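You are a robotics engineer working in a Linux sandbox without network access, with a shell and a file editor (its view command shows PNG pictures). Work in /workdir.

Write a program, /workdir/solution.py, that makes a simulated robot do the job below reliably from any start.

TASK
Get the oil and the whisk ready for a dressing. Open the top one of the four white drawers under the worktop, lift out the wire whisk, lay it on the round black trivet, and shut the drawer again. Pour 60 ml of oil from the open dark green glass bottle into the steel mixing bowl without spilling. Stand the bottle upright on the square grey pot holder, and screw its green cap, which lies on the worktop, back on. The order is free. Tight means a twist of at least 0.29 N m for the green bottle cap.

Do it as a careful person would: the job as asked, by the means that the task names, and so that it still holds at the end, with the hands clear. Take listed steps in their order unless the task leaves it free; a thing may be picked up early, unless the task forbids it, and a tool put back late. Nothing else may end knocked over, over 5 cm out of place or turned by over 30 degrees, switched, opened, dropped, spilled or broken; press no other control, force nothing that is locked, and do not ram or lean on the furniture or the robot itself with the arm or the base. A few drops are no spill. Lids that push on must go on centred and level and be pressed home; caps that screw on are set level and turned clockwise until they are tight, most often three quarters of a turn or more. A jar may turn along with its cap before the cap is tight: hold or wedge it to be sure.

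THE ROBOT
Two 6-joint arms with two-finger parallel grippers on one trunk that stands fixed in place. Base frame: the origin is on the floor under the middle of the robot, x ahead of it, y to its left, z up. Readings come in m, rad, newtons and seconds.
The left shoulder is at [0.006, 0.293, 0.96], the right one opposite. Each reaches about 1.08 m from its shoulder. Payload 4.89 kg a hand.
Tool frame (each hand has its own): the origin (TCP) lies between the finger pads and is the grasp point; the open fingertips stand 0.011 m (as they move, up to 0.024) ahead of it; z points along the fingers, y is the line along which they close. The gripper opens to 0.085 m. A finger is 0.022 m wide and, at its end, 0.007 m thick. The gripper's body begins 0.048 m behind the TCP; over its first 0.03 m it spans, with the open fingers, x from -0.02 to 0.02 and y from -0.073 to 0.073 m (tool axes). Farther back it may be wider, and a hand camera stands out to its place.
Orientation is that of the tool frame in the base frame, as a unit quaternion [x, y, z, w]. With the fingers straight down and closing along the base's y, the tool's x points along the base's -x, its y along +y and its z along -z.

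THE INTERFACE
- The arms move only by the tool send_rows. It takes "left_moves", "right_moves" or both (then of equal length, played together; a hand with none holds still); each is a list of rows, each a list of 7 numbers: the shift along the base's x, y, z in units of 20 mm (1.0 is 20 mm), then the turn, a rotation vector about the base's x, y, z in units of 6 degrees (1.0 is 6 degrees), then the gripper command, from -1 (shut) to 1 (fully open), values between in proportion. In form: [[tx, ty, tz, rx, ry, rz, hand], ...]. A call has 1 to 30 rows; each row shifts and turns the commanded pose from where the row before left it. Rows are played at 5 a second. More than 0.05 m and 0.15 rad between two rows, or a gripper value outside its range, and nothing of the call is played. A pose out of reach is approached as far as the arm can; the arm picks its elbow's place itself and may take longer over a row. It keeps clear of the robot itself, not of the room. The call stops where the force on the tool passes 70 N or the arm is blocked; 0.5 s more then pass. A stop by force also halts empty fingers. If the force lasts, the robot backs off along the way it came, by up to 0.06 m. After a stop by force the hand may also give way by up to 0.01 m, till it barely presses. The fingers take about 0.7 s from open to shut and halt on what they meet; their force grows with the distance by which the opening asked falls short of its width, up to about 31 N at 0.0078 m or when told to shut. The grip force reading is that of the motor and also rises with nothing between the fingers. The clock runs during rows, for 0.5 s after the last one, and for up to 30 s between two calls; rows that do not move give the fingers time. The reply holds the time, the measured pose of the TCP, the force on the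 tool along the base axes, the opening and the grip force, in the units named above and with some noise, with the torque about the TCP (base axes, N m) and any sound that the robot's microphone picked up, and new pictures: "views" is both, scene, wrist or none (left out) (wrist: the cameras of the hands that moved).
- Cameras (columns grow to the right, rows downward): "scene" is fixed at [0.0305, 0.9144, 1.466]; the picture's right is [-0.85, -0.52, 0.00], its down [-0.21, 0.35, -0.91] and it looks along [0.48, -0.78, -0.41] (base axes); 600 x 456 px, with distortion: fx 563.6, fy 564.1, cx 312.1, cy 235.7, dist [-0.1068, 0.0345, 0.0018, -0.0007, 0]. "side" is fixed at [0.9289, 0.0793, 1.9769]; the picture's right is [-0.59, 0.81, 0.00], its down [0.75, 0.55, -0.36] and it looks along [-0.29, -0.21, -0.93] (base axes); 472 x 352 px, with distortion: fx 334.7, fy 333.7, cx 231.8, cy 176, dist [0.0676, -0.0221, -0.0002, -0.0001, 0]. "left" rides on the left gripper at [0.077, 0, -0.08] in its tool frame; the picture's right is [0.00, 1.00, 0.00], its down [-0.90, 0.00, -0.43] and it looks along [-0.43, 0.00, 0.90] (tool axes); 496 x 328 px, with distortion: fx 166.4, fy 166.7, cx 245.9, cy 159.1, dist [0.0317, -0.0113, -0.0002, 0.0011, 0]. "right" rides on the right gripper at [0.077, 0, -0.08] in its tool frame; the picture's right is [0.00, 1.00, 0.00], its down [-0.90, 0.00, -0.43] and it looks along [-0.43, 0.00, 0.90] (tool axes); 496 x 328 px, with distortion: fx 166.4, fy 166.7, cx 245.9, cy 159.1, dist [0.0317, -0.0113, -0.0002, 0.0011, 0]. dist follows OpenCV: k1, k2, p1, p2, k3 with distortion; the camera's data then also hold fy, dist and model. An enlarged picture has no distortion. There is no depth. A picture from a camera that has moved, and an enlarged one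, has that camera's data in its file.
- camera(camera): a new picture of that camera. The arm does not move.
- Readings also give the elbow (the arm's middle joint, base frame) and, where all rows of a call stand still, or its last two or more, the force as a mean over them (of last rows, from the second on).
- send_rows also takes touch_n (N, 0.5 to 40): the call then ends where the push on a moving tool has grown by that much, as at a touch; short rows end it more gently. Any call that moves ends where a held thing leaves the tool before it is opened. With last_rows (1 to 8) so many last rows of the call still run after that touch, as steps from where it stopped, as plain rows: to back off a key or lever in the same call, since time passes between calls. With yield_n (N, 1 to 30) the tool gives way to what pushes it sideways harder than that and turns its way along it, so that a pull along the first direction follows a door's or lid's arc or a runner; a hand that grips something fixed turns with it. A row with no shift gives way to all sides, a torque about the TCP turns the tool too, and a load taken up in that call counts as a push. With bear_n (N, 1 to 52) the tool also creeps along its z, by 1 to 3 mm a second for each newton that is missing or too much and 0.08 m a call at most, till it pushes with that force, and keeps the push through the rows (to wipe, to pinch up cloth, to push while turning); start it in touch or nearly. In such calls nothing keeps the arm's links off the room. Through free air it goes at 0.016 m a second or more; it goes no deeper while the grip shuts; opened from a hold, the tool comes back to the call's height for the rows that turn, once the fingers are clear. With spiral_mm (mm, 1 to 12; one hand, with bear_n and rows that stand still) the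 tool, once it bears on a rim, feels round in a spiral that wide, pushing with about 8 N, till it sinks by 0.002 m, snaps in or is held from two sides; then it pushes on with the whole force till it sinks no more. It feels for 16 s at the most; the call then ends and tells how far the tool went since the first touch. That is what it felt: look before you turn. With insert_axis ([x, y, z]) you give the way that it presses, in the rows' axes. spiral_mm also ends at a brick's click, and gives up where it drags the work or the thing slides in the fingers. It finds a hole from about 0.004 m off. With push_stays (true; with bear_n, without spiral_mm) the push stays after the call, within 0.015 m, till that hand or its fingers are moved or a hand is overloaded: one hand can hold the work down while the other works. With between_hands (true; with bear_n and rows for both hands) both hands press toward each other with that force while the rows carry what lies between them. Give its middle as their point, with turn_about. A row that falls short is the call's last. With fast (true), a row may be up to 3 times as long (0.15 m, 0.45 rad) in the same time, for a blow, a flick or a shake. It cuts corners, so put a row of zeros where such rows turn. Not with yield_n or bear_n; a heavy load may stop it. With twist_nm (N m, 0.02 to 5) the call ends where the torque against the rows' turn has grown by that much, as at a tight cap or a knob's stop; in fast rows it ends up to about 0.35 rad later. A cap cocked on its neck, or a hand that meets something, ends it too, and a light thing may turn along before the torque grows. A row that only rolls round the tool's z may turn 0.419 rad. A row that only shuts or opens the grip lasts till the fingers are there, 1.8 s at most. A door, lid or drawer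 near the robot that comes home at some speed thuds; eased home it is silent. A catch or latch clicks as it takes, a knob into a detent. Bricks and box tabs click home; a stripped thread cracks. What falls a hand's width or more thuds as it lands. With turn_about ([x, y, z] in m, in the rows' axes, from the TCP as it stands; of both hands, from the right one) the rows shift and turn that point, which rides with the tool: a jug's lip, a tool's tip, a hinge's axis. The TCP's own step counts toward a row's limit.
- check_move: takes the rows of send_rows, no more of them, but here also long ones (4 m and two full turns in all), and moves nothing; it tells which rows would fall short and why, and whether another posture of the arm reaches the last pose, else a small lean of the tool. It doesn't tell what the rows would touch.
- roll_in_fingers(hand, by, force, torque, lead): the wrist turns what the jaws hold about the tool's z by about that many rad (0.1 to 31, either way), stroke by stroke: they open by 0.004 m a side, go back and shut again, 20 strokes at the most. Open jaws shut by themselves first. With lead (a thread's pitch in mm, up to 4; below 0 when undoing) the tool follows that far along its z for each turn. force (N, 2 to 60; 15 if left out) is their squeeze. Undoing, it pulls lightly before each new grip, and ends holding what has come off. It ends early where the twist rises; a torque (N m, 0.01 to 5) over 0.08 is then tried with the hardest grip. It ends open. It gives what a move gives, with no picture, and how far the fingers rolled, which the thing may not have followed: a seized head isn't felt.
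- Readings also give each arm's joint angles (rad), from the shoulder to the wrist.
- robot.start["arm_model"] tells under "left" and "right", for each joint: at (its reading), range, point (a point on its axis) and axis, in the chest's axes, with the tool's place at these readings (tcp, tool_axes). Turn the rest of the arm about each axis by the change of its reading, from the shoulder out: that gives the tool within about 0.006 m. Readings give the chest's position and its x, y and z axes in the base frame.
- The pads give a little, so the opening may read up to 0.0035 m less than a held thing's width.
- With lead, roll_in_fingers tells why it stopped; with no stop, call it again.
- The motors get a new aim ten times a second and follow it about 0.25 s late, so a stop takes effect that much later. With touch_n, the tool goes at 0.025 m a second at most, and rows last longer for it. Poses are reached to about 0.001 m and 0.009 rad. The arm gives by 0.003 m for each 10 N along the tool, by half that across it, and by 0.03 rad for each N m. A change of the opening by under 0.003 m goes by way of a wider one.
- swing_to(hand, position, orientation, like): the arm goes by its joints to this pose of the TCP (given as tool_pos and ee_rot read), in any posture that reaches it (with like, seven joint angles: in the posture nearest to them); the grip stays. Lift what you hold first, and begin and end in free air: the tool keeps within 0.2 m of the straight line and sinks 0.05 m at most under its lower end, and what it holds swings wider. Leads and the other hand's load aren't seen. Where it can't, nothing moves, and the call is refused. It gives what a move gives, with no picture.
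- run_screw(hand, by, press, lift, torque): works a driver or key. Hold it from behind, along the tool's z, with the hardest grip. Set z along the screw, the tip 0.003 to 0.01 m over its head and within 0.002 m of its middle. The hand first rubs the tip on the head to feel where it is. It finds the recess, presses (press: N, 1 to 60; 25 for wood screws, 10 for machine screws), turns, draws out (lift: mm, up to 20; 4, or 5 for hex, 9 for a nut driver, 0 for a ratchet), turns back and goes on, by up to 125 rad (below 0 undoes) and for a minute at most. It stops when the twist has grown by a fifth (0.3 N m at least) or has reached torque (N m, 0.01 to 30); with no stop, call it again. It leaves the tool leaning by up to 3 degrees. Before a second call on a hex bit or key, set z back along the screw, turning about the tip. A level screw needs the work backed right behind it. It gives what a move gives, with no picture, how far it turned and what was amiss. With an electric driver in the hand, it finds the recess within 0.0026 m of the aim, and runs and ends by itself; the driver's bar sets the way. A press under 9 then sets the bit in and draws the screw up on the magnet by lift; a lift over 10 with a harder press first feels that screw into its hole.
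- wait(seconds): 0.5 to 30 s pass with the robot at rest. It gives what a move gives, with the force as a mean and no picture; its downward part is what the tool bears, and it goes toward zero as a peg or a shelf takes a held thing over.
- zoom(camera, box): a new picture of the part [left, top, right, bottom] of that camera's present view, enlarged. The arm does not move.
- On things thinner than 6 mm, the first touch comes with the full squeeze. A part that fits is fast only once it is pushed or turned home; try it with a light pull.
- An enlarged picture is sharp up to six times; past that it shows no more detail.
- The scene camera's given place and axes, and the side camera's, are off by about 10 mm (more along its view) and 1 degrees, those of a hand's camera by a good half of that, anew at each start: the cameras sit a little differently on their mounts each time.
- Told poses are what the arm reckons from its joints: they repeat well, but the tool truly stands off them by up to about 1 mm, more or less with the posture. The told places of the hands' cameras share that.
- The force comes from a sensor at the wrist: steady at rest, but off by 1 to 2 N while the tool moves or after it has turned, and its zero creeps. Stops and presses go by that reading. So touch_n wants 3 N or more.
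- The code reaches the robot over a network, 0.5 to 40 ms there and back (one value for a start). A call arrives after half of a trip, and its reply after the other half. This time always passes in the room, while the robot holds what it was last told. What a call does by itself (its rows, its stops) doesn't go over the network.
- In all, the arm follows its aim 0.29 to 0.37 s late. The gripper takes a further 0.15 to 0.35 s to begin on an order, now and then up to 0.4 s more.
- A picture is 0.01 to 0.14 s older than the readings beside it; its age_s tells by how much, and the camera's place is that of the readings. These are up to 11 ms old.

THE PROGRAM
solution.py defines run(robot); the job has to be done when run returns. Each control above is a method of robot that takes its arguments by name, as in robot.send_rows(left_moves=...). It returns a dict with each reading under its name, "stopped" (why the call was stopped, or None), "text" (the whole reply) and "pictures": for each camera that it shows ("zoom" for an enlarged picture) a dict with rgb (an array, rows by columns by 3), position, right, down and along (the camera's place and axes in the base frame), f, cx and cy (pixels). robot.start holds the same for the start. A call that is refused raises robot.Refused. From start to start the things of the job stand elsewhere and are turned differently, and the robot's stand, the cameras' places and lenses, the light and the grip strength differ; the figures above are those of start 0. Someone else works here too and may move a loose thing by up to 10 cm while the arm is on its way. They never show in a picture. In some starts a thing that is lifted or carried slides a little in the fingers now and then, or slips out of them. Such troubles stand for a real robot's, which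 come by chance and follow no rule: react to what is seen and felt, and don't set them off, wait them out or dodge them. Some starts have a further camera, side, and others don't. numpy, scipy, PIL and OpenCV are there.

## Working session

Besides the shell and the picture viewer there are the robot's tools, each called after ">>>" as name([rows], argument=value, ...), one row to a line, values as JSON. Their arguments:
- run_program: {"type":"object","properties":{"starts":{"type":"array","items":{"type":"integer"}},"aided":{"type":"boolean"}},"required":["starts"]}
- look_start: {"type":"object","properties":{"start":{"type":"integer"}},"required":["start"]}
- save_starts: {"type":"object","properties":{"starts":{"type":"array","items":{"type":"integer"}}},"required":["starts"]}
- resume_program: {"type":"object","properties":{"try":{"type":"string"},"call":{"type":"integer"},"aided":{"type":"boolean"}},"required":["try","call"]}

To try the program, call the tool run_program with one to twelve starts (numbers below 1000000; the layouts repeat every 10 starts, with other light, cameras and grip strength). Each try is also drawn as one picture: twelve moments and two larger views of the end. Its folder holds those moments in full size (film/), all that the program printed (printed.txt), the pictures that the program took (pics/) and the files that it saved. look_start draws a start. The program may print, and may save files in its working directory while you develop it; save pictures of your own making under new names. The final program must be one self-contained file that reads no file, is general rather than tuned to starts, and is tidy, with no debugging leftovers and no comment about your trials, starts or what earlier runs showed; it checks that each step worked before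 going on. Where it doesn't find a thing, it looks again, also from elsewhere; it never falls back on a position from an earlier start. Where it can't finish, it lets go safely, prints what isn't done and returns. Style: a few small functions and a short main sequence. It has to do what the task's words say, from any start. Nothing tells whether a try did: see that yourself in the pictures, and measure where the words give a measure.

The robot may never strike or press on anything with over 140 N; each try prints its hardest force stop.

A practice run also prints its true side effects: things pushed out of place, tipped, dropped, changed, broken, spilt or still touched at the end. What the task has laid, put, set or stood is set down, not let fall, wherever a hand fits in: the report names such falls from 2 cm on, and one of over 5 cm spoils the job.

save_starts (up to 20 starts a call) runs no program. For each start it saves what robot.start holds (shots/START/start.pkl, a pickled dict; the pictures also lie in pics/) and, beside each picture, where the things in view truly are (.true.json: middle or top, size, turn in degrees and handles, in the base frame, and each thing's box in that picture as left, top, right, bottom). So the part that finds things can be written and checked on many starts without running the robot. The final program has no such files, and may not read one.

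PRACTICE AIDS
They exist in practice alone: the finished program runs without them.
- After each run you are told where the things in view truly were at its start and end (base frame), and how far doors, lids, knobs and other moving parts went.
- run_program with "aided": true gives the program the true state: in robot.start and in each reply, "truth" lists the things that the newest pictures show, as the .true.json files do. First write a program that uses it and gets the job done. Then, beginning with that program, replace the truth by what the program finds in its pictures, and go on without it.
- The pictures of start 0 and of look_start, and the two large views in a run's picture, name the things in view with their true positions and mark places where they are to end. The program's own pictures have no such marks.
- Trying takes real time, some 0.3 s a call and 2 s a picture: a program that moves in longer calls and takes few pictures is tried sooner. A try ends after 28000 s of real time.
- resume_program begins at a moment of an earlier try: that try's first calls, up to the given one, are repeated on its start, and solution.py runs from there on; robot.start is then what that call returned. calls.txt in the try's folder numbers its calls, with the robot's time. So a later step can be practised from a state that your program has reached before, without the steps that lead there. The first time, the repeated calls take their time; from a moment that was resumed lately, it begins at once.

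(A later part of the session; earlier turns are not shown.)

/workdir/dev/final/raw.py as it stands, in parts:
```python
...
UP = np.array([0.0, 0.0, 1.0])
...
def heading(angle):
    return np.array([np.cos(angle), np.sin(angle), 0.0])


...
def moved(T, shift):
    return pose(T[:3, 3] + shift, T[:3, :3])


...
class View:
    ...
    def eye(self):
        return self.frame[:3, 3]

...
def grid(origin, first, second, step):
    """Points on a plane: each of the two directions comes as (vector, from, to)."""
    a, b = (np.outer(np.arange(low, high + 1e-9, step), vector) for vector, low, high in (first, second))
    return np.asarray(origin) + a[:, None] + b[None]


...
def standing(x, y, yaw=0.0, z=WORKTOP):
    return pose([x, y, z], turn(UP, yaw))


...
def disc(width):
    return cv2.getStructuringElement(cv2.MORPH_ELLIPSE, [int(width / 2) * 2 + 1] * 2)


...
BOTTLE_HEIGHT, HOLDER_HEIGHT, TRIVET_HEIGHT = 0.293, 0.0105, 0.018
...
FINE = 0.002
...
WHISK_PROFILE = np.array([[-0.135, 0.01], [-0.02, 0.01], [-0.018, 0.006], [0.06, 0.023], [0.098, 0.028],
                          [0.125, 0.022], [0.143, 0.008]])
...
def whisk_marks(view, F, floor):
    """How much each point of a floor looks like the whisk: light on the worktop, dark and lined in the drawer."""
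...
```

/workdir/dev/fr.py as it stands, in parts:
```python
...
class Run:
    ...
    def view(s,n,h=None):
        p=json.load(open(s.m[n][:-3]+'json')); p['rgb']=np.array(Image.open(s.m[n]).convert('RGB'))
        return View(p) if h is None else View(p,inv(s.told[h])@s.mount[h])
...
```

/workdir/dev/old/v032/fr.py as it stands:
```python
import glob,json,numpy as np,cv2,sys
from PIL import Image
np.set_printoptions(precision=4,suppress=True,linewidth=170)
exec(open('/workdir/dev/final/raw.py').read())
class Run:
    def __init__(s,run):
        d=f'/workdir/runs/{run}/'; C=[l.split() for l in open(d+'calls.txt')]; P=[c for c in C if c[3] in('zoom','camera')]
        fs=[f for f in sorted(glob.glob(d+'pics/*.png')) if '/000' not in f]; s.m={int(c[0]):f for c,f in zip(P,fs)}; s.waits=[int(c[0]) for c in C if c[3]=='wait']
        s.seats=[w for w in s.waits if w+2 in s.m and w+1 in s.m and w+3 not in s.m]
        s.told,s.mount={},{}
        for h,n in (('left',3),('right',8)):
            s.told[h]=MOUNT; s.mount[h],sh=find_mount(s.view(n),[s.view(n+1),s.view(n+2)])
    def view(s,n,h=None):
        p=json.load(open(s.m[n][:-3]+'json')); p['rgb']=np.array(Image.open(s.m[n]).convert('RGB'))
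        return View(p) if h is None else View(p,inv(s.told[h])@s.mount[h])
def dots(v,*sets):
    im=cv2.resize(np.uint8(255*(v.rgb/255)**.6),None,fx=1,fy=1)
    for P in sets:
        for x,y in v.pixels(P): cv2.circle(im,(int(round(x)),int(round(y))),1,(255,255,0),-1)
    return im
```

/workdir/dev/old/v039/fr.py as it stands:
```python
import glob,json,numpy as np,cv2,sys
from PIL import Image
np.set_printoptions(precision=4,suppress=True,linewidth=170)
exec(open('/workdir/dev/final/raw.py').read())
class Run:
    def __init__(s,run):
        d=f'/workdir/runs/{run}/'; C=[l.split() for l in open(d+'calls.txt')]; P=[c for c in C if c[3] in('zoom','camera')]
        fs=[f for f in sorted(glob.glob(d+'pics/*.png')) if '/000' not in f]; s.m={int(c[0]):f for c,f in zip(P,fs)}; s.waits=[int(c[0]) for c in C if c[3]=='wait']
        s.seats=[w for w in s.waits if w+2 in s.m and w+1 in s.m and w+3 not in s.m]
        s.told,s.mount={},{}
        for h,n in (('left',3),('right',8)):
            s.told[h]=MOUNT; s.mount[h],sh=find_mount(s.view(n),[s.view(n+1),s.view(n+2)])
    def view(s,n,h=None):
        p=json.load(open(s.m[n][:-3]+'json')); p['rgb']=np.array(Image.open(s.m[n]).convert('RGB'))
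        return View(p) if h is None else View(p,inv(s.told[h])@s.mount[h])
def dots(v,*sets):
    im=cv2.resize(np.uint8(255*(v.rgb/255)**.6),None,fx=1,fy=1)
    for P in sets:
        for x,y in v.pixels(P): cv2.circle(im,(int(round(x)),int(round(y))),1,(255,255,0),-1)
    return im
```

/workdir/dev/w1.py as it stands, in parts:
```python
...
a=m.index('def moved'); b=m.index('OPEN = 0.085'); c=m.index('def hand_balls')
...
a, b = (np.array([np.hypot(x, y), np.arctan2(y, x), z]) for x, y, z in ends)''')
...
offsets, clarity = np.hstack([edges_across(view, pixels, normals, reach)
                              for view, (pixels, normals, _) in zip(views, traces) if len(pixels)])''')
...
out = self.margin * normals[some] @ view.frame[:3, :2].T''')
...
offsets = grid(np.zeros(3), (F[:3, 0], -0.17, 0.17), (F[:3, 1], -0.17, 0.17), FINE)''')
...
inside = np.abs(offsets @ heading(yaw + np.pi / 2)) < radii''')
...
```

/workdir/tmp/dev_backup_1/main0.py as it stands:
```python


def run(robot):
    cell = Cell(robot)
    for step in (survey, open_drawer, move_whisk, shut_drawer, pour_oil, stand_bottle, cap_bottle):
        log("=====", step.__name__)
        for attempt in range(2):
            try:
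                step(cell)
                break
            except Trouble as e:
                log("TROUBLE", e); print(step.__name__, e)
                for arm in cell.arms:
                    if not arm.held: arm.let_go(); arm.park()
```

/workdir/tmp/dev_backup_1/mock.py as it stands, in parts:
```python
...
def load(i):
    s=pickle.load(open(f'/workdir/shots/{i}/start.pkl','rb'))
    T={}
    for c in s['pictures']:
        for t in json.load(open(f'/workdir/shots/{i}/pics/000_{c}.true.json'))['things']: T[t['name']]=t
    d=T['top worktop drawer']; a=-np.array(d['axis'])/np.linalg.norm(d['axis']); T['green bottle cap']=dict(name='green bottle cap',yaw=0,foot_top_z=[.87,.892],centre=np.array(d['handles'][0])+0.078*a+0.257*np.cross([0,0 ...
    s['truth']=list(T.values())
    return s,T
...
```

```bash
cd /workdir/dev; cat fit.py; grep -n "def find_whisk" -B25 -A45 things.py; cat main0.py
```

```text
# ---- Fitting shapes to pictures --------------------------------------------------------------------------------------


def outline(view, parts):
    """Points along the silhouette of convex parts, as weights of their corners, with its normals in the picture.

    A part of two corners is a single edge, with the outside on its left.
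    """
    flat = view.pixels(np.vstack(parts))
    ends = np.cumsum([len(part) for part in parts])
    weights, normals, owners, hulls = [], [], [], []
    for k, end in enumerate(ends):
        first = end - len(parts[k])
        hull = first + cv2.convexHull(flat[first:end].astype(np.float32), returnPoints=False)[:, 0]
        a, b = (hull, np.roll(hull, -1)) if end - first > 2 else np.array([[first], [first + 1]])
        along = np.concatenate([[0], np.cumsum(norm(flat[b] - flat[a], axis=1))])
        count = int(np.clip(along[-1] / 2, 4, 300))
        share, side = np.modf(np.interp((np.arange(count) + 0.3) / count * along[-1], along, np.arange(len(along))))
        side, out = side.astype(int), unit((flat[b] - flat[a] + 1e-9) @ [[0, -1], [1, 0]])
        ones = np.eye(ends[-1])
        weights.append((1 - share)[:, None] * ones[a[side]] + share[:, None] * ones[b[side]])
        normals.append(out[side])
        owners += [k] * count
        hulls.append((out, np.sum(out * flat[a], 1)))
    weights, normals = np.vstack(weights), np.vstack(normals)
    free = np.ones(len(weights), bool)
    for k, (out, offsets) in enumerate(hulls):
        if len(out) > 2:
            free &= (np.array(owners) == k) | ((weights @ flat @ out.T - offsets).max(1) > 1)
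    return weights[free], normals[free]


def edges_across(view, pixels, normals, reach):
    """How far along each normal the clearest edge lies, and how clear it is."""
    steps = np.arange(-reach - 2, reach + 2.1, 0.25)
    at = (pixels[:, None] + steps[:, None] * normals[:, None]).astype(np.float32)
    profiles = cv2.remap(view.rgb, at, None, cv2.INTER_LINEAR, borderValue=[np.nan] * 3)
    inside = np.isfinite(profiles).all((1, 2))
    profiles = np.nan_to_num(profiles) * inside[:, None, None]
    profiles = profiles / np.sqrt(profiles.mean(1, keepdims=True) + 10)
    slopes = 4 * norm(ndimage.gaussian_filter(profiles, (1.2, 3, 0), order=(0, 1, 0), mode="nearest"), axis=2)
    peaks = (slopes >= np.roll(slopes, 1, 1)) & (slopes >= np.roll(slopes, -1, 1)) & (np.abs(steps) <= reach)
    best = (slopes * peaks * np.exp(-0.5 * (steps / (reach + 2)) ** 2)).argmax(1)
    before, peak, after = (slopes[np.arange(len(best)), best + k] * (best > 0) for k in (-1, 0, 1))
    return steps[best] + 0.125 * (after - before) / (2 * peak - before - after + 1e-9), np.clip(peak / 0.6 - 0.3, 0, 1)


def traced(view, shape, values, doubt):
    """The visible silhouette: its pixels, its normals and how the pixels shift with each value."""
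    parts = shape(values)
    weights, normals = outline(view, parts)
    seen = view.shows(weights @ np.vstack(parts))
    nudged = [np.vstack(shape(values + 0.01 * step)) for step in [0, *np.diag(doubt)]]
    pixels, *others = (view.pixels(weights[seen] @ corners) for corners in nudged)
    return pixels, normals[seen], 100 * np.stack(others - pixels, -1)


def search(views, marks, shape, values, doubt):
    """The values, within twice the doubt, for which the marks fall off most across the silhouette, and by how much."""
    rng = np.random.default_rng(0)
    for spread in (2, 0.7, 0.2):
        tries, falls = rng.uniform(-spread, spread, (1200, len(values))), [np.zeros((1200, 1))]
        for view, mark in zip(views, marks):
            pixels, normals, shifts = traced(view, shape, np.array(values), doubt)
            if len(pixels):
                width = 1 + 0.05 * spread * norm(shifts) / len(pixels) ** 0.5
                slopes = np.dstack(np.gradient(blur(np.nan_to_num(mark), width))[::-1])
                at = (pixels + np.moveaxis(shifts @ tries.T, 2, 0)).astype(np.float32)
                slopes = cv2.remap(slopes, at, None, cv2.INTER_LINEAR)
                falls.append(np.tanh(-5 * width * np.einsum("tni,ni->tn", slopes, normals)))
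        scores = np.hstack(falls).mean(1)
        values = values + doubt * tries[scores.argmax()]
    return values, scores.max()


def fit(views, shape, start, doubt):
    """The values for which the shape's silhouette lies on the pictures' edges, and the share of it that does."""
    start, doubt = np.array(start, float), np.array(doubt, float)
    values = start
    for reach in (3, 3, 2, 2):
        traces = [traced(view, shape, values, doubt) for view in views]
        slopes = np.vstack([np.einsum("ni,nij->nj", normals, shifts) for _, normals, shifts in traces])
        if len(slopes) < 12:
            return values, 0.0
        offsets, clarity = np.hstack([edges_across(view, pixels, normals, reach)
                                      for view, (pixels, normals, _) in zip(views, traces) if len(pixels)])
        step = np.zeros(len(values))
        for scale in (reach / 2, reach / 4, reach / 4):
            trust = clarity / (scale + (offsets - slopes @ step) ** 2 / scale) ** 2
            pull = slopes.T @ (trust * offsets) - (values - start) / doubt
            step = np.linalg.solve(slopes.T * trust @ slopes + np.eye(len(step)), pull)
        values = values + doubt * step
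    return values, np.mean(clarity * (np.abs(offsets - slopes @ step) < 1.2))


def find_circles(view, near, circles, reach):
    """The centre, within reach of the given one, that lays level circles on the picture's edges, and how well."""
    image = blur(np.sqrt(view.rgb), 1)
    across = norm(near - view.eye) / view.focal[0] * 1.5 * unit(circles * [1, 1, 0])
    for reach, step in ((reach, 0.0005), (np.minimum(reach, 0.0012), 0.00015)):
        centres = near + np.array(list(product(*(np.arange(-r, r + 1e-9, step) for r in reach))))
        inner, outer = (view.sample(centres[:, None] + circles + side * across, image) for side in (-1, 1))
        scores = np.nan_to_num(np.tanh(norm(outer - inner, axis=2))).mean(1)
        near = centres[scores.argmax()]
    return near, scores.max()
105-    """Whether a place lies on the pot holder, or too near its edge for a thing to stand beside it."""
106-    return cv2.pointPolygonTest(PAD[:, :2].astype(np.float32), (inv(holder) @ place)[:2, 3].tolist(), True) > -0.011
107-
108-
109-def whisk_axis(x):
110-    """Points along the whisk as it lies on a level; its own x runs from its middle towards the wires."""
111-    return np.multiply.outer(x, [1, 0, 0.07]) + 0.0195 * UP
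112-
113-
114-def whisk_marks(view, F, floor):
115-    """How much each point of a floor looks like the whisk: light on the worktop, dark and lined in the drawer."""
116-    points = floor + 0.02 * UP
117-    light = view.sample(points, blur(view.light, 0.6))
118-    seen = np.isfinite(light)
119-    if floor[0, 0, 2] >= WORKTOP:
120-        marks = np.clip(view.sample(points, cv2.dilate(tints(view, F) @ [4, 0, -2], disc(3))) - 0.7, 0, 1)
121-    else:
122-        light = light[tuple(ndimage.distance_transform_edt(~seen, return_distances=False, return_indices=True))]
123-        lined = view.sample(points, blur(np.abs(blur(view.light, 0.7) - blur(view.light, 1.6)), 0.8))
124-        dark = cv2.morphologyEx(light, cv2.MORPH_BLACKHAT, disc(17))
125-        marks = np.clip([dark / 0.15 - 0.3, (lined - 2 * np.nanmedian(lined)) / 0.02], 0, 1).mean(0)
126-    marks = cv2.morphologyEx(cv2.morphologyEx(np.nan_to_num(marks), cv2.MORPH_CLOSE, disc(8)), cv2.MORPH_OPEN, disc(8))
127-    return seen * (marks - 0.3)
128-
129-
130:def find_whisk(view, F, floor):
131-    """How well the whisk shows on a floor, given as a fine grid, and its pose."""
132-    marks, found = whisk_marks(view, F, floor), []
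133-    offsets = grid(np.zeros(3), (F[:3, 0], -0.17, 0.17), (F[:3, 1], -0.17, 0.17), FINE)
134-    for yaw in np.radians(range(0, 360, 2)):
135-        radii = np.interp(offsets @ heading(yaw), *WHISK_PROFILE.T, left=-1, right=-1)
136-        inside = np.abs(offsets @ heading(yaw + np.pi / 2)) < radii
137-        around = cv2.dilate(np.uint8(inside), disc(16)) - inside
138-        scores = cv2.filter2D(marks, -1, inside / inside.sum() - around / around.sum(), borderType=cv2.BORDER_CONSTANT)
139-        found.append((scores.max(), pose(floor.reshape(-1, 3)[scores.argmax()], turn(UP, yaw))))
140-    log("whisk", *max(found, key=score_of)[:1], max(found, key=score_of)[1][:3, 3], np.degrees(yaw_of(max(found, key=score_of)[1])))
141-    return max(found, key=score_of)


# ---- The job ---------------------------------------------------------------------------------------------------------


def recover(cell, keep):
    """Let go of what stands by itself, put back what is carried unless it is to be kept, and take the hands clear."""
    arms = sorted(cell.arms, key=lambda arm: len(arm.origin))
    for action, arm in product((Arm.let_go, Arm.put_back, Arm.park), arms):
        if not arm.origin or action is Arm.put_back and arm.held not in keep:
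            try:
                action(arm)
            except Exception as trouble:
                print(f"{action.__name__}: {trouble}")


def attempt(cell, step, times=5):
    """Do a step, anew after trouble of any kind; tell whether it worked."""
    for left in reversed(range(times)):
        try:
            log("=====", step.__name__)
            step(cell)
            return True
        except Exception as trouble:
            log("TROUBLE", trouble if isinstance(trouble, Trouble) else __import__("traceback").format_exc())
            print(f"{step.__name__}: {trouble}")
            recover(cell, ("whisk", "bottle") if left else ())
    return False


def run(robot):
    cell = Cell(robot)
    seen = attempt(cell, survey, 2)
    done = {"whisk on the trivet": seen and attempt(cell, open_drawer) and attempt(cell, move_whisk),
            "drawer shut": not cell.drawn or attempt(cell, shut_drawer),
            "60 ml of oil in the bowl": seen and attempt(cell, pour_oil),
            "cap screwed tight": seen and attempt(cell, cap_bottle, 8),
            "bottle on the pot holder": seen and attempt(cell, stand_bottle)}
    missing = ", ".join(goal for goal in done if not done[goal])
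    print(f"Not done: {missing}." if missing else "Done.", f"The bowl shows about {cell.poured:.0f} ml of oil.")
```

```bash
cd /workdir/dev; cat cell.py; grep -n "def look" -A30 arm.py; ls ../runs | tail -30; cat ../runs/041_*196/calls.txt | sed -n 55,90p
```

```text
# ---- The room --------------------------------------------------------------------------------------------------------


class Cell:
    """The two arms and what is known of the room."""

    def __init__(self, robot):
        self.robot, self.state = robot, dict(robot.start)
        self.arms = [Arm(self, "left"), Arm(self, "right")]
        self.front, self.places, self.first_places, self.drawn, self.poured = None, {}, {}, 0.0, 0.0
        self.poor_sight = []  # A point on a line of sight into the bowl that the next try is to shun.
        trunk = block(np.eye(4), [-0.15, -0.57, 0.72], [0.172, 0.57, 0.812])
        self.obstacles = {"robot": [trunk, column([-0.1, 0, 0], 0.04, 2), column([-0.1, 0, 1.45], 0.13, 1)],
                          "unseen": [block(np.eye(4), [0.35, -2, 0], [2, 2, 1.18])]}

    def call(self, control, **arguments):
        reply = getattr(self.robot, control)(**arguments)
        self.state.update(reply)
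        return reply

    @property
    def free(self):
        return [arm for arm in self.arms if not arm.held]

    def holder(self, name):
        return next((arm for arm in self.arms if arm.held == name), None)

    def furnish(self, F):
        """The furniture, and room for whatever stands on the back of the worktop."""
        self.front = F
        box = partial(block, F)
        self.obstacles.update(
            worktop=[box([0.012, -0.27, 0.83], [0.8, 1.2, WORKTOP - 0.012]),
                     box([0.012, -0.27, 0.83], [0.03, 1.2, WORKTOP])],
            cupboards=[box([0.03, -0.27, 0], [0.8, 1.2, 0.69]), box([0.03, 0.25, 0], [0.8, 1.2, 0.86])],
            cooker=[box([0.1, -0.9, 0], [0.8, -0.28, 0.9]), box([0.25, -0.9, 0], [0.8, -0.3, 1])],
            walls=[box([0.8, -2, 0], [1, 2, 3]), box([-2, 1.17, 0], [1, 1.4, 3])],
            clutter=[box([0.3, -0.27, WORKTOP], [0.8, 1.2, 0.9]), box([0.3, -0.2, WORKTOP], [0.8, 0.04, 0.945]),
                     box([0.56, -0.27, WORKTOP], [0.8, 0.08, 1.06])])

    def draw(self, out):
        """Note how far out the drawer is."""
        self.drawn = out
        box = partial(block, self.front)
        sides = [box([0.03 - out, u - 0.01, 0.69], [0.1, u + 0.01, 0.815]) for u in (-0.22, 0.22)]
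        self.obstacles["drawer"] = [box([0.03 - out, -0.25, 0.69], [0.06 - out, 0.25, 0.83]), *sides]
        self.obstacles["handle"] = [box([-0.007 - out, -0.1, 0.75], [0.03 - out, 0.1, 0.77])]

    def put(self, thing, place):
        self.places[thing], self.obstacles[thing.name] = place, thing.columns(place)
        self.first_places.setdefault(thing, place)

    def around(self, place, reach, step):
        return grid(place[:3, 3], (self.front[:3, 0], -reach, reach), (self.front[:3, 1], -reach, reach), step)

    def views(self, thing, near):
        """Pictures of the surroundings of a thing's place, by the free hands that see it from where they are."""
        region = self.around(near, 0.11, 0.11)[..., None, :] + thing.corners
        return [arm.look(region) for arm in self.free if arm.sees(placed(near, thing.corners))]

    def spot(self, thing, near):
        """How well a thing shows near a place, and its pose."""
        views = self.views(thing, near)
        if not views:
            return 0.0, near
        quality, place = thing.find(views, self.front, self.around(near, 0.11, 0.005))
        raised = thing in (BOTTLE, CAP, LYING_CAP) and HOLDER in self.places and on_pad(place, self.places[HOLDER])
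        level = standing(*place[:2, 3], z=WORKTOP + raised * HOLDER_HEIGHT)
        if np.isclose(place[2, 3], level[2, 3]):
            return quality, place
        return thing.find(views, self.front, self.around(level, 0.04, 0.005))

    def glance(self, thing):
        """A thing's pose, near where it was or else anywhere it may have got to; or None."""
        last = self.places.get(thing)
        found = [(0.2, None) if last is None else max((0.12, None), self.spot(thing, last), key=score_of)]
        if (last is None or found[0][0] < 0.25) and self.free:
            guesses = thing.guesses([arm.look(worktop_grid(self.front)) for arm in self.free], self.front)
            if thing.name in self.obstacles:
                guesses = [guess for guess in guesses if norm((guess - last)[:2, 3]) < 0.25]
            others = [self.spot(thing, guess) for guess in guesses]
            found += [other for other in others if other[0] > 0.2]
        return max(found, key=score_of)[1]

    def seek(self, thing, scouts, trust=0.0):
        """Look for a thing from where the hands are, else send the scouts to other places; tell whether it showed.

        If it hasn't moved, only the trusted share of a change in its turn is taken over.
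        """
        last, place = self.places.get(thing), self.glance(thing)
        anywhere = [self.front @ standing(0.2, u) for u in (0.2, 0.55, -0.05)]
        targets = [last] if thing.name in self.obstacles else anywhere
        for elevations, target, arm in product(((50, 40), (65, 75)), targets, scouts):
            if place is None and (goals := arm.viewpoints(placed(target, thing.corners), (0.5, 0.6, 0.7), elevations)):
                with suppress(NoWay):
                    arm.go(*goals)
                place = self.glance(thing)
                arm.park()
        if place is not None:
            if thing.name in self.obstacles and norm((place - last)[:2, 3]) < 0.015:
                change = (yaw_of(inv(last) @ place) + thing.symmetry / 2) % thing.symmetry - thing.symmetry / 2
                place = pose(place[:3, 3], turn(UP, yaw_of(last) + trust * change))
            self.put(thing, place)
        return place is not None

    def locate(self, thing):
        if not self.seek(thing, self.free):
            raise Trouble(f"the {thing.name} isn't to be seen")
        return self.places[thing]

    def confirm(self, thing, scouts=(), within=0.015):
        """Look again just before acting, as a plan holds only if the thing has stayed; tell whether it showed."""
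        last, seen = self.places[thing], self.seek(thing, scouts, 0.5)
        if norm((self.places[thing] - last)[:2, 3]) > within:
            raise Trouble(f"the {thing.name} isn't where it was")
        return seen


def ranked(options):
    """The options whose score, the first of their items, is above zero, the best first."""
    return sorted((option for option in options if option[0] > 0), key=score_of, reverse=True)


def weighed(options, worth, count):
    """So many of the best options that are worth something for the step after, scored with that worth too."""
    rescored = ((score * max(0, worth(*rest)), *rest) for score, *rest in ranked(options))
    return list(islice(filter(score_of, rescored), count))


def best(options, what):
    """The rest of the option with the highest score, if that is above zero."""
    score, *rest = max(options, key=score_of, default=[0])
    log("plan", what, round(score, 4), [getattr(r, "hand", r) for r in rest if np.ndim(r) == 0])
    if score <= 0:
        raise Trouble(f"no arm can {what}")
    return rest


def merit(ease, enough, cost=0.0):
    """A plan's score: none without room to spare, and less for a cost."""
    return (min(ease, enough) - 0.003) * np.exp(-cost)
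124:    def lookouts(self):
125-        """Poses, up and back, from which the camera overlooks the worktop."""
126-        at = mirrored(self.hand, pose([0.42, -0.3, 1.36]))[:3, 3]
127-        x, y, z = placed(self.cell.front, [0.2, 0.22, WORKTOP]) - at
128-        azimuth, pitch = np.arctan2(y, x), np.arctan2(-z, np.hypot(x, y))
129-        poses = [tool_pose(at, share * azimuth, pitch + 0.6 - 0.5 * share) for share in (1, 0.8, 0.5, 0)]
130-        return [T for T in poses if np.isfinite(ik(self.hand, T)).all()]
131-
132-    @property
133-    def resting(self):
134-        return self.swept(self.lookouts()[0], load=NO_LOAD)
135-
136-    def park(self):
137-        self.go(*self.lookouts())
138-        if self.opening < OPEN:
139-            self.grip(OPEN)
140-
141-    def viewpoints(self, points, distances, elevations, azimuths=range(-180, 180, 10), other=None, screens=None):
142-        """The best poses from which the points show past the other arm; early distances and elevations count more."""
143-        target, goals, costs, screens = np.mean(points, 0), [], [], screens or self.other.swept()
144-        choices = product(enumerate(distances), enumerate(np.radians(elevations)), np.radians(azimuths))
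145-        for (i, distance), (j, elevation), azimuth in choices:
146-            T = tool_pose([0, 0, 0], azimuth, elevation + 0.14)
147-            sight = tool_pose([0, 0, 0], azimuth, elevation)[:3, 2]
148-            hidden = behind(target - distance * sight, points, *screens).mean()
149-            for roll in np.radians([0, -40, 40, -80, 80]):
150-                goals.append(turned(moved(T, target - distance * sight - T[:3, :3] @ CAMERA), target, sight, roll))
151-                costs.append(0.6 * (i + j) + 10 * hidden if hidden < 0.35 else np.nan)
152-        q = ik(self.hand, goals)
153-        costs = costs + norm((q - self.joints) * [1, 1, 0.7, 0.5, 0.5, 0.4], axis=1)
154-        order = np.argsort(costs)[:np.isfinite(costs).sum()]
--
179:    def look(self, points, blanked=True):
180-        """A picture enlarged on the points, with the arms blanked out."""
181-        lens = self.lens()
182-        size = np.array(lens.rgb.shape[1::-1])
183-        pixels = np.clip(lens.pixels(points).reshape(-1, 2), 0, size)
184-        half = size * max(np.max(np.ptp(pixels, axis=0) / size) / 2, 1 / 12)
185-        middle = np.clip((pixels.max(0) + pixels.min(0)) / 2, half, size - half)
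186-        view = self.picture([*middle - half, *middle + half] if half[0] < 0.45 * size[0] else None)
187-        if blanked:
188-            view.blank(*self.screens(), norm(points - view.eye, axis=-1).mean())
189-        return view
190-
191-    def seize(self, name, way_in, widths, lift=(), load=NO_LOAD):
192-        """Feel the way in, shut the fingers on a thing, check its width and lift it."""
193-        self.way_out, self.spread = [inv(way_in[-1]) @ T for T in way_in[-2::-1]], self.opening
194-        if self.move(*way_in, speed=0.025, touch_n=10) or not widths[0] < self.grip(0) < widths[1]:
195-            raise Trouble(f"the {self.hand} hand missed the {name}")
196-        self.held, self.load = name, load
197-        self.vacated = self.cell.obstacles.pop(name, [])
198-        if len(lift):
199-            self.origin = [way_in[-1], *lift]
200-            self.move(*lift, speed=0.07)
201-
202-    def set_down(self, goal):
203-        """Lower what is held towards the goal, and past it if need be, till it is borne."""
204-        if not self.move(goal, moved(goal, -0.05 * UP), speed=0.014, touch_n=5):
205-            raise Trouble(f"nothing bears the {self.held}")
206-
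207-    def let_go(self):
208-        """Open the fingers and draw back the way they came in."""
209-        if self.held:
037_start10
037_start2
037_start8
038_start0
038_start8
039_start180
039_start181
039_start182
039_start183
039_start184
039_start185
039_start186
039_start187
039_start188
039_start189
040_start44
040_start45
040_start56
040_start57
041_start190
041_start191
041_start192
041_start193
041_start194
041_start195
041_start196
041_start197
041_start198
041_start199
042_start192
55 58.2 s send_rows
56 61.3 s send_rows
57 63.2 s send_rows
58 66.9 s send_rows
59 73.6 s send_rows
60 75.5 s send_rows
61 75.5 s zoom
62 79.7 s send_rows
63 80.9 s send_rows
64 82.4 s send_rows
65 86.5 s send_rows
66 88.0 s send_rows
67 88.0 s zoom
68 88.6 s zoom
69 90.3 s send_rows
70 91.3 s send_rows
71 92.4 s send_rows
72 93.5 s send_rows
73 93.5 s zoom
74 93.5 s zoom
75 94.0 s zoom
76 94.0 s zoom
77 96.9 s send_rows
78 96.9 s zoom
79 100.2 s send_rows
80 103.3 s send_rows
81 103.3 s zoom
82 107.0 s send_rows
83 109.6 s send_rows
84 109.6 s zoom
85 112.5 s send_rows
86 115.2 s send_rows
87 115.2 s zoom
88 118.5 s send_rows
89 121.2 s send_rows
90 121.2 s zoom
```

```bash
cd /workdir/dev; cat w2.py | head -50; echo ------; cat gt.py | head -30; echo -----; cat mock.py | head -80; ls ../runs/041_start196; ls ../shots | head -50
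```

```text
from wrap import *
use('cell'); head('The room')
rep('self.obstacles = {"robot"','''
trunk = block(np.eye(4), [-0.15, -0.57, 0.72], [0.172, 0.57, 0.812])
self.obstacles = {"robot": [trunk, column([-0.1, 0, 0], 0.04, 2), column([-0.1, 0, 1.45], 0.13, 1)],''')
rep('self.obstacles.update(','''
box = partial(block, F)
self.obstacles.update(
    worktop=[box([0.012, -0.27, 0.83], [0.8, 1.2, WORKTOP - 0.012]),
             box([0.012, -0.27, 0.83], [0.03, 1.2, WORKTOP])],
    cupboards=[box([0.03, -0.27, 0], [0.8, 1.2, 0.69]), box([0.03, 0.25, 0], [0.8, 1.2, 0.86])],
    cooker=[box([0.1, -0.9, 0], [0.8, -0.28, 0.9]), box([0.25, -0.9, 0], [0.8, -0.3, 1])],
    walls=[box([0.8, -2, 0], [1, 2, 3]), box([-2, 1.17, 0], [1, 1.4, 3])],
    clutter=[box([0.3, -0.27, WORKTOP], [0.8, 1.2, 0.9]), box([0.3, -0.2, WORKTOP], [0.8, 0.04, 0.945]),
             box([0.56, -0.27, WORKTOP], [0.8, 0.08, 1.06])])''',5)
rep('self.obstacles["drawer"] =','''
box = partial(block, self.front)
sides = [box([0.03 - out, u - 0.01, 0.69], [0.1, u + 0.01, 0.815]) for u in (-0.22, 0.22)]
self.obstacles["drawer"] = [box([0.03 - out, -0.25, 0.69], [0.06 - out, 0.25, 0.83]), *sides]
self.obstacles["handle"] = [box([-0.007 - out, -0.1, 0.75], [0.03 - out, 0.1, 0.77])]''',2)
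rep('raised = thing in','''
on_holder = HOLDER in self.places and norm((place - self.places[HOLDER])[:2, 3]) < 0.075
raised = on_holder and thing in (BOTTLE, CAP, LYING_CAP)''')
rep('return (quality, place) if np.isclose','''
if np.isclose(place[2, 3], level[2, 3]):
    return quality, place
return thing.find(views, self.front, self.around(level, 0.04, 0.005))''')
rep('others = [self.spot(thing','''
if thing.name in self.obstacles:
    guesses = [guess for guess in guesses if norm((guess - last)[:2, 3]) < 0.25]
others = [self.spot(thing, guess) for guess in guesses]''')
rep('targets = [last] if thing.name','''
targets = [last] if thing.name in self.obstacles else self.front @ [standing(0.2, u) for u in (0.2, 0.55, -0.05)]''')
rep('targets = [last] if thing.name','''
anywhere = [self.front @ standing(0.2, u) for u in (0.2, 0.55, -0.05)]
targets = [last] if thing.name in self.obstacles else anywhere''')
rep('"""Look again just before','"""Look again just before acting, as a plan holds only if the thing has stayed; tell whether it showed."""')
rep('return list(islice(filter','''
rescored = ((score * max(0, worth(*rest)), *rest) for score, *rest in ranked(options))
return list(islice(filter(score_of, rescored), count))''')

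use('survey'); head('Step: the first look round')
doc('def find_counter',"The frame of the cupboards' front, from where the hands are or else from other places.")
doc('def survey',"Find the cameras' mounts, the cupboards and the things on the worktop.")

use('drawer'); head('Step: the drawer')
rep('DRAWER_FLOOR = ','DRAWER_FLOOR = 0.729',2)
rep('def pinch','''
# '''+'---- Step: the whisk '.ljust(118,'-')+'''

------
from gr import *
import pickle
from scipy.optimize import least_squares
D=pickle.load(open('/tmp/gs.pkl','rb'))
def V(d): v=View.__new__(View); v.__dict__=d; return v
def gauge(d):
    cur=[V(d['zero'])]; arm=types.SimpleNamespace(look=lambda *a,**k:cur[0],screens=lambda:(np.array([[9.,9,9]]),np.array([.001])),cell=types.SimpleNamespace())
    g=Gauge(arm,standing(*d['xy'])); fl=g.wall[50]; A=np.c_[2*fl[:,:2],np.ones(len(fl))]; c=np.linalg.lstsq(A,(fl[:,:2]**2).sum(1),rcond=None)[0][:2]
    return g,cur,c
def edge(d,g):
    ch=np.mean([np.nan_to_num(np.log((V(v).sample(g.wall)+8)/(g.empty+8))) for v in d['set']],0); ch-=ch[-30:].mean(0)
    n=ndimage.uniform_filter1d(norm(ch,axis=2),3,axis=1)
    k0=np.where(np.median(n,1)>0.16)[0].max(); P=[]
    for j in range(n.shape[1]):
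        seg=n[k0-25:k0+30,j]; top=np.percentile(seg[:30],80)
        if top<0.14 or seg[-6:].max()>0.1: continue
        k=np.where(seg>0.13)[0].max(); top=seg[max(k-8,0):k+1].max(); k=np.where(seg>top/2)[0].max()
        P.append(g.wall[k0-25+k,j])
    return np.array(P),9600*DEPTHS[k0]
if __name__=='__main__':
  R=[];T=[]
  for run in sorted(D,key=lambda r:(r[-1],r[-3:])):
    d=D[run]; g,cur,c=gauge(d); P,ml=edge(d,g); e=cur[0].eye
    def res(x,c=c):
        z=WORKTOP+POOL_FLOOR+x[2]; Q=e+(P-e)*((z-e[2])/(P[:,2]-e[2]))[:,None]
        return norm(Q[:,:2]-c-x[:2],axis=1)-(POOL_RADIUS+POOL_FLARE*x[2])
    f=least_squares(res,[0,0,.006],loss='cauchy',f_scale=.0003)
    f2=least_squares(lambda x:res([0,0,x[0]],d['xy']),[.006],loss='soft_l1',f_scale=.0003)
    away=unit((np.r_[c,0]-e)[:2]); side=np.array([-away[1],away[0]])
    o=(9600*f.x[2],9600*f2.x[0],ml,d['printed'] or 57,1000*(c-d['xy'])@away,1000*(c-d['xy'])@side,1000*(c+f.x[:2]-d['xy'])@away); R.append(o)
-----
import pickle, json, sys, runpy, os
import numpy as np
from scipy.spatial.transform import Rotation
def load(i):
    s=pickle.load(open(f'/workdir/shots/{i}/start.pkl','rb'))
    T={}
    for c in s['pictures']:
        for t in json.load(open(f'/workdir/shots/{i}/pics/000_{c}.true.json'))['things']: T[t['name']]=t
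    d=T['top worktop drawer']; a=-np.array(d['axis'])/np.linalg.norm(d['axis']); T['green bottle cap']=dict(name='green bottle cap',yaw=0,foot_top_z=[.87,.892],centre=np.array(d['handles'][0])+0.078*a+0.257*np.cross([0,0,1],a)+[0,0,.119])
    s['truth']=list(T.values())
    return s,T
class Mock:
    class Refused(Exception): pass
    def __init__(self,S,i):
        self.S=S; self.start,self.T=load(i); self.s={k:v for k,v in self.start.items() if k!='pictures'}; self.s['text']=''
        self.P={h:S['pose'](self.s[h+'_tool_pos'],Rotation.from_quat(self.s[h+'_ee_rot']).as_matrix()) for h in ('left','right')}
    def send_rows(self,**a):
        for h in ('left','right'):
            for r in a.get(h+'_moves',[]):
                r=np.array(r); assert np.linalg.norm(r[:3])<=2.5 and np.linalg.norm(r[3:6])*6<=np.degrees(0.42), r
                P=self.P[h]=self.S['pose'](self.P[h][:3,3]+r[:3]*.02,Rotation.from_rotvec(np.radians(r[3:6]*6)).as_matrix()@self.P[h][:3,:3])
                self.s['time_s']=round(self.s['time_s']+0.2,1)
            if h+'_moves' in a:
                q=self.S['ik'](h,P)[0]; self.s[h+'_joint angles']=np.insert(q,2,0); self.s[h+'_tool_pos']=P[:3,3].round(4); self.s[h+'_ee_rot']=Rotation.from_matrix(P[:3,:3]).as_quat()
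        self.s['time_s']+=0.5
        return dict(self.s)
    def camera(self,**a): return dict(stopped=None,text='',pictures={})
    zoom=camera
    def wait(self,**a): return dict(self.s)
if __name__=='__main__':
    os.chdir('/workdir/tmp'); S=runpy.run_path('/workdir/solution.py'); S['run'](Mock(S,int(sys.argv[1])))
calls.txt
film
film.png
pics
printed.txt
solution.py
0
1
10
11
12
120
121
122
123
124
125
126
127
128
129
13
14
15
16
17
18
19
2
3
4
5
6
7
8
9
```

```bash
cd /workdir/dev; cat counter.py; sed -n 1,104p things.py; cat view.py
```

```text
# ---- The cupboards and the worktop -----------------------------------------------------------------------------------

WORKTOP, HANDLE = 0.87, 0.762


def standing(x, y, yaw=0.0, z=WORKTOP):
    return pose([x, y, z], turn(UP, yaw))


def ring(radius, z, square=0.0, count=32):
    """A level circle, or a square of that half side more with the circle for its corners."""
    angles = (np.arange(count) + 0.5) * 2 * np.pi / count
    around = np.column_stack([np.cos(angles), np.sin(angles), 0 * angles])
    return radius * around + square * np.sign(around) + z * UP


def worktop_grid(F):
    return placed(F, grid(WORKTOP * UP, ([1, 0, 0], 0.02, 0.7), ([0, 1, 0], -0.25, 1.0), 0.01))


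def front_shape(x):
    """The worktop's edge and the joint beside the drawers."""
    faces = [product([0.0135], [-0.25, 0.7], [0.834, 0.8675]), product([0.03], [0.244, 0.251], [0.3, 0.8])]
    return [placed(standing(*x, z=0), list(face)) for face in faces]


def find_front(view):
    """The frame of the cupboards' front, under the middle of the drawers' handles, and how clearly it shows."""
    light = view.light
    depths, lengths = np.arange(0.25, 1.1, 0.006), np.arange(-1.2, 1.2, 0.01)
    azimuths, scores = np.radians(np.arange(-90, 91, 1.5)), []
    for azimuth in azimuths:
        edge = depths[:, None, None] * heading(azimuth) + lengths[::3, None] * heading(azimuth + np.pi / 2) + 0.83 * UP
        under, below, over = (view.sample(edge + z * UP, light) for z in (-0.025, -0.14, 0.02))
        ahead = depths > view.eye @ heading(azimuth) + 0.1
        scores.append(np.nansum(np.clip(np.minimum(under, below) - over, -0.1, 0.8), 1) * ahead)
    i, j = np.unravel_index(np.argmax(scores), np.shape(scores))
    feet = (depths[j] - 0.012) * heading(azimuths[i]) + lengths[:, None] * heading(azimuths[i] + np.pi / 2)
    heights = [HANDLE - 0.135 * k + np.linspace(-0.04, 0.04, 21) for k in range(4)]
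    strips = np.array([view.sample(feet[:, None] + z[:, None] * UP, light) for z in heights])
    barred = np.nan_to_num(np.clip(strips.std(2), 0, 0.1), nan=0.03).mean(0)
    foot = feet[np.convolve(barred, np.repeat([-1, 1, 1, -1], 10)[1:], "same").argmax()]
    return np.array([*foot[:2], azimuths[i]]), np.max(scores) * 0.03 / 0.8


# ---- The things ------------------------------------------------------------------------------------------------------


def tints(view, F):
    """Lightness, redness and blueness, each against that of the bare blue worktop, whose sheen changes smoothly."""
    logs = np.log(blur(view.rgb, 0.7) + 8) @ np.array([[1, 1, 1], [3, -3, 0], [0, -3, 3]]).T / 3
    y, x = np.indices(logs.shape[:2]) / len(logs) - 0.6
    terms = np.dstack([x ** 0, x, y, x * x, x * y, y * y])
    samples = view.sample(worktop_grid(F)[:40], np.dstack([logs, terms]))
    values, A = np.hsplit(samples[np.isfinite(samples[..., 0])], [3])
    if len(values) < 50:
        return logs * np.nan
    bare = np.median(values[values[:, 2] >= np.median(values[:, 2])], 0)
    for _ in range(4):
        trust = np.exp(-0.5 * np.sum(((values - bare) / [0.25, 0.06, 0.1]) ** 2, 1)) + 1e-9
        stiffness = 3e-4 * trust.sum() * np.diag([0, 1, 1, 1, 1, 1])
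        sheen = np.linalg.solve(A.T * trust @ A + stiffness, A.T * trust @ values)
        bare = A @ sheen
    return logs - np.clip(terms @ sheen, *np.percentile(bare[trust >= trust.max() / 2], [3, 97], axis=0))


def solid(*rings):
    return np.vstack([ring(*r) for r in rings])


def disc(width):
    return cv2.getStructuringElement(cv2.MORPH_ELLIPSE, [int(width / 2) * 2 + 1] * 2)


class Thing:
    """A kind of thing on the worktop.

    It has convex parts, a tint with its spread, a margin off its edge beyond which that tint is sure, and a turn in
    degrees that leaves it looking the same.
    """

    def __init__(self, name, parts, tint, spread, margin, symmetry=1):
        self.name, self.parts, self.tint, self.spread, self.margin = name, parts, tint, spread, margin
        self.corners, self.symmetry = np.vstack(parts), np.radians(symmetry)

    def columns(self, place):
        return [column(place[:3, 3], norm(part[:, :2], axis=1).max(), part[:, 2].max()) for part in self.parts]

    def marks(self, view, F, feet):
        """How much each pixel has the thing's tint, with gaps a finger wide filled in."""
        marks = np.exp(-0.5 * np.sum(((tints(view, F) - self.tint) / self.spread) ** 2, 2))
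        gap = disc(0.018 * view.focal[0] / norm(feet.mean((0, 1)) - view.eye))
        return cv2.morphologyEx(np.nan_to_num(marks), cv2.MORPH_CLOSE, gap) + 0 * marks

    def likeness(self, views, marks, feet):
        """For a grid of places, by how much the marks would fall off across its silhouette."""
        falls = []
        for view, mark in zip(views, marks):
            weights, normals = outline(view, [feet.mean((0, 1)) + part for part in self.parts])
            some = np.linspace(0, len(weights) - 1, 60).astype(int)
            edge = feet[..., None, :] + weights[some] @ self.corners
            out = self.margin * normals[some] @ view.frame[:3, :2].T
            falls.append(view.sample(edge - out, mark) - view.sample(edge + out, mark))
        falls = np.concatenate(falls, 2)
        return np.nansum(falls, 2) / np.maximum(np.isfinite(falls).sum(2), 0.7 * falls.shape[2])

    def guesses(self, views, F):
        """The three likeliest places on the whole worktop."""
        feet = worktop_grid(F)
        scores = self.likeness(views, [self.marks(view, F, feet) for view in views], feet)
        peaks = (scores == ndimage.maximum_filter(scores, 17)) & (scores > max(0.1, 0.45 * scores.max()))
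        return [pose(foot) for foot in feet[peaks][np.argsort(-scores[peaks])[:3]]]

    def find(self, views, F, feet):
        """How well it shows near one of a grid of places, and its pose there."""
        marks = [self.marks(view, F, feet) for view in views]
        scores = self.likeness(views, marks, feet) * np.all(placed(inv(F), feet)[..., :2] > [0.02, -0.25], 2)
        x, y, z = feet.reshape(-1, 3)[scores.argmax()]
        shape = lambda values: [placed(standing(*values, z), part) for part in self.parts]
        yaws = np.arange(0, self.symmetry, 0.27)
        rough = [search(views, marks, shape, [x, y, yaw], [0.01, 0.01, 0.07]) for yaw in yaws]
        rough.sort(key=itemgetter(1), reverse=True)
        fits = [fit(views, shape, values, [0.004, 0.004, 0.1]) for values, _ in rough[:3]]
        values, share = max(fits, key=itemgetter(1))
        log(self.name, len(views), round(scores.max(), 2), round(share, 2), values)
        return scores.max() * share, standing(*values, z)


BOTTLE_HEIGHT, HOLDER_HEIGHT, TRIVET_HEIGHT = 0.293, 0.0105, 0.018
BODY = solid((0.015, 0.002, 0.0192), (0.015, 0.2007, 0.0192), (0.0254, 0.2085, 0.0072), (0.0157, 0.229))
NECK = solid((0.0138, 0.229), (0.0135, 0.2918))
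BOTTLE = Thing("bottle", [BODY, NECK], (-0.72, -0.04, -0.4), (0.35, 0.1, 0.17), 0.009, 90)
CAP = Thing("cap", [solid((0.0163, 0), (0.0163, 0.0217))], (0, -0.22, -0.4), (0.5, 0.12, 0.18), 0.007)
ON_SIDE = pose([-0.011, 0, 0.0165], turn([0, 1, 0], np.pi / 2))
LYING_CAP = Thing("cap", [placed(ON_SIDE, CAP.corners)], CAP.tint, CAP.spread, CAP.margin, 180)
BOWL = Thing("bowl", [solid((0.11, 0.1035), (0.11, 0.105))], (0.6, 0.07, -0.28), (0.4, 0.08, 0.12), 0.01)
PAD = ring(0.031, 0.01, (0.048, 0.0405, 0))
HOLDER = Thing("pot holder", [PAD], (0.8, 0.05, -0.23), (0.25, 0.06, 0.11), 0.018, 180)
TRIVET = Thing("trivet", [solid((0.0896, 0.012), (0.0896, 0.018))], (-0.3, 0.05, -0.13), (0.22, 0.04, 0.09), 0.012)

FINE = 0.002
# Places along the whisk, and its radius there.
WHISK_PROFILE = np.array([[-0.135, 0.01], [-0.02, 0.01], [-0.018, 0.006], [0.06, 0.023], [0.098, 0.028],
                          [0.125, 0.022], [0.143, 0.008]])


def on_pad(place, holder):


# ---- Pictures --------------------------------------------------------------------------------------------------------

MOUNT = pose(CAMERA, turn([0, -1, 0], np.radians(25.5)) @ turn(UP, np.pi / 2))


class View:
    """A hand camera's picture with its model; the offset leads from the camera's told pose to its true one."""

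    def __init__(self, picture, offset=np.eye(4)):
        self.rgb = np.array(picture["rgb"], np.float32)
        axes = Rotation.from_matrix(np.column_stack([picture[k] for k in ("right", "down", "along")])).as_matrix()
        self.frame = pose(picture["position"], axes) @ offset
        self.focal = np.array([picture["f"], picture.get("fy", picture["f"])])
        self.middle = np.array([picture["cx"], picture["cy"]]) - 0.5
        self.dist = np.array(picture.get("dist", np.zeros(5)), float)

    @property
    def eye(self):
        return self.frame[:3, 3]

    @property
    def light(self):
        return np.log(self.rgb.mean(2) + 10)

    def pixels(self, points):
        local = (np.asarray(points) - self.eye) @ self.frame[:3, :3]
        x, y = np.moveaxis(local[..., :2] / np.maximum(local[..., 2:], 1e-3), -1, 0)
        k1, k2, p1, p2, k3 = self.dist
        r2 = np.minimum(x * x + y * y, 3.5)
        gain = 1 + r2 * (k1 + r2 * (k2 + r2 * k3)) + np.clip(2 * (p1 * y + p2 * x), -0.1, 0.1)
        return np.stack([x * gain + p2 * r2, y * gain + p1 * r2], -1) * self.focal + self.middle

    def shows(self, points):
        return np.isfinite(self.sample(points, self.rgb[..., 0]))

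    def blank(self, centres, radii, depth):
        """Take these balls, as far as they are nearer than the depth, out of the picture."""
        rows, columns = np.mgrid[1.5:self.rgb.shape[0]:4, 1.5:self.rgb.shape[1]:4]
        hidden = behind(self.eye, self.eye + depth * self.rays(np.dstack([columns, rows])), centres, radii)
        self.rgb[cv2.resize(np.uint8(hidden.reshape(rows.shape)), self.rgb.shape[1::-1]) > 0] = np.nan

    def rays(self, pixels):
        flat = ((np.asarray(pixels, float) - self.middle) / self.focal).reshape(-1, 1, 2)
        flat = cv2.undistortPoints(flat, np.eye(3), self.dist)[:, 0]
        return unit(np.column_stack([flat, np.ones(len(flat))])) @ self.frame[:3, :3].T

    def sample(self, points, image=None):
        """The picture's values at points in the room; NaN outside it."""
        at = self.pixels(points)
        image = self.rgb if image is None else image
        planes = [ndimage.map_coordinates(plane, [at[..., 1], at[..., 0]], order=1, cval=np.nan)
                  for plane in np.moveaxis(np.atleast_3d(image), 2, 0)]
        return np.stack(planes, -1) if image.ndim == 3 else planes[0]


def grid(origin, first, second, step):
    """Points on a plane: each of the two directions comes as (vector, from, to)."""
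    a, b = (np.outer(np.arange(low, high + 1e-9, step), vector) for vector, low, high in (first, second))
    return np.asarray(origin) + a[:, None] + b[None]


def blur(image, sigma):
    return cv2.GaussianBlur(np.asarray(image, np.float32), (0, 0), sigma)


def placed(T, points):
    return np.asarray(points) @ T[:3, :3].T + T[:3, 3]


def behind(eye, points, centres, radii):
    """Which of the points the balls hide from the eye."""
    along = np.clip(unit(points - eye) @ (centres - eye).T, 0, norm(points - eye, axis=1)[:, None])
    return np.any(np.sum((centres - eye) ** 2, 1) - along ** 2 < radii ** 2, 1)
```

```bash
cd /workdir/dev; cat > h3.py <<'E'
from fr import *
from mock import load
import os
from multiprocessing import Pool
def truth(i):
    s,T=load(i); d=T['top worktop drawer']; a=-np.array(d['axis'])/norm(d['axis']); h=np.array(d['handles'][0])
    tr=[t for n,t in T.items() if 'trivet' in n][0]
    return standing(h[0],h[1],np.arctan2(a[1],a[0]),0), standing(*(tr.get('centre') or tr.get('top'))[:2])
def smap(view,F,floor):
    marks=whisk_marks(view,F,floor); offsets=grid(np.zeros(3),(F[:3,0],-.17,.17),(F[:3,1],-.17,.17),FINE); S=[]
    for yaw in np.radians(range(0,360,4)):
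        radii=np.interp(offsets@heading(yaw),*WHISK_PROFILE.T,left=-1,right=-1); inside=np.abs(offsets@heading(yaw+np.pi/2))<radii
        around=cv2.dilate(np.uint8(inside),disc(16))-inside
        S.append(cv2.filter2D(marks,-1,inside/inside.sum()-around/around.sum(),borderType=cv2.BORDER_CONSTANT))
    return marks,np.max(S,0)
def one(dd):
    run=dd.split('/')[-1]; r=Run(run); F,T=truth(int(run[-1])); top=moved(T,TRIVET_HEIGHT*UP)
    floor=grid(top[:3,3],(F[:3,0],-.2,.2),(F[:3,1],-.2,.2),FINE); d=norm((floor-top[:3,3])[...,:2],axis=2); out=[]
    for n in sorted(r.m):
        if not (n in (13,14) or 45<n<100 and (n+1 in r.m)!=(n-1 in r.m) and n+2 not in r.m and n-2 not in r.m): continue
        v=r.view(n); h='left' if v.eye[1]>0 else 'right'; v=r.view(n,h)
        m,S=smap(v,F,floor); out.append('%d%s %.2f@%.2f near %.2f'%(n,h[0],S.max(),d.flat[S.argmax()],S[d<.06].max()))
        if run.endswith('196') and n in(67,68):
            cv2.imwrite(f'/tmp/m{n}.png',np.hstack([cv2.resize(np.uint8(v.rgb[...,::-1]),(606,402)),cv2.resize(np.dstack([np.uint8(255*(m+.3))]*3),(402,402))]))
    return run+' '+' | '.join(out)
if __name__=='__main__':
    with Pool(4) as p:
        for l in p.imap(one,sorted(glob.glob('/workdir/runs/041_*')+glob.glob('/workdir/runs/039_*'))): print(l)
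    cv2.imwrite('/tmp/s.png',np.vstack([cv2.imread(f'/tmp/m{n}.png') for n in (67,68)]))
E
nproc; time python3 h3.py 2>&1 | tail -30
```

```text
2
039_start180 13l 0.53@0.15 near 0.32 | 95r 0.00@0.28 near 0.00
039_start181 13r 0.48@0.19 near 0.25 | 88r 0.12@0.20 near 0.03
039_start182 13r 0.49@0.18 near 0.24
039_start183 13r 0.53@0.20 near 0.32 | 88r 0.00@0.28 near 0.00
039_start184 13r 0.53@0.19 near 0.16 | 86r 0.00@0.28 near 0.00 | 99l 0.00@0.28 near 0.00
039_start185 13r 0.51@0.20 near 0.41 | 86r 0.00@0.28 near 0.00 | 99l 0.00@0.28 near 0.00
039_start186 13r 0.50@0.21 near 0.41 | 93r 0.00@0.28 near 0.00
039_start187 13r 0.44@0.17 near 0.36 | 85r 0.41@0.18 near 0.10 | 98l 0.00@0.28 near 0.00
039_start188 13l 0.52@0.18 near 0.14 | 88l 0.00@0.21 near 0.00
039_start189 13r 0.52@0.21 near 0.26 | 86r 0.00@0.28 near 0.00 | 99l 0.00@0.28 near 0.00
041_start190 13l 0.54@0.15 near 0.32 | 88r 0.00@0.28 near 0.00
041_start191 13r 0.45@0.19 near 0.25
041_start192 13r 0.49@0.17 near 0.25
041_start193 13r 0.51@0.20 near 0.29 | 84r 0.00@0.28 near 0.00
041_start194 13r 0.51@0.19 near 0.15 | 86r 0.00@0.28 near 0.00
041_start195 13r 0.51@0.19 near 0.43 | 86r 0.00@0.28 near 0.00
041_start196 13r 0.50@0.21 near 0.42 | 67l 0.56@0.08 near 0.54 | 68r 0.51@0.22 near 0.47
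041_start197 13r 0.47@0.22 near 0.37
041_start198 13l 0.53@0.18 near 0.14
041_start199 13r 0.48@0.21 near 0.28 | 64l 0.41@0.14 near 0.39 | 65r 0.52@0.01 near 0.52 | 87r 0.00@0.28 near 0.00
real	0m15.968s
user	0m27.324s
sys	0m0.912s
```

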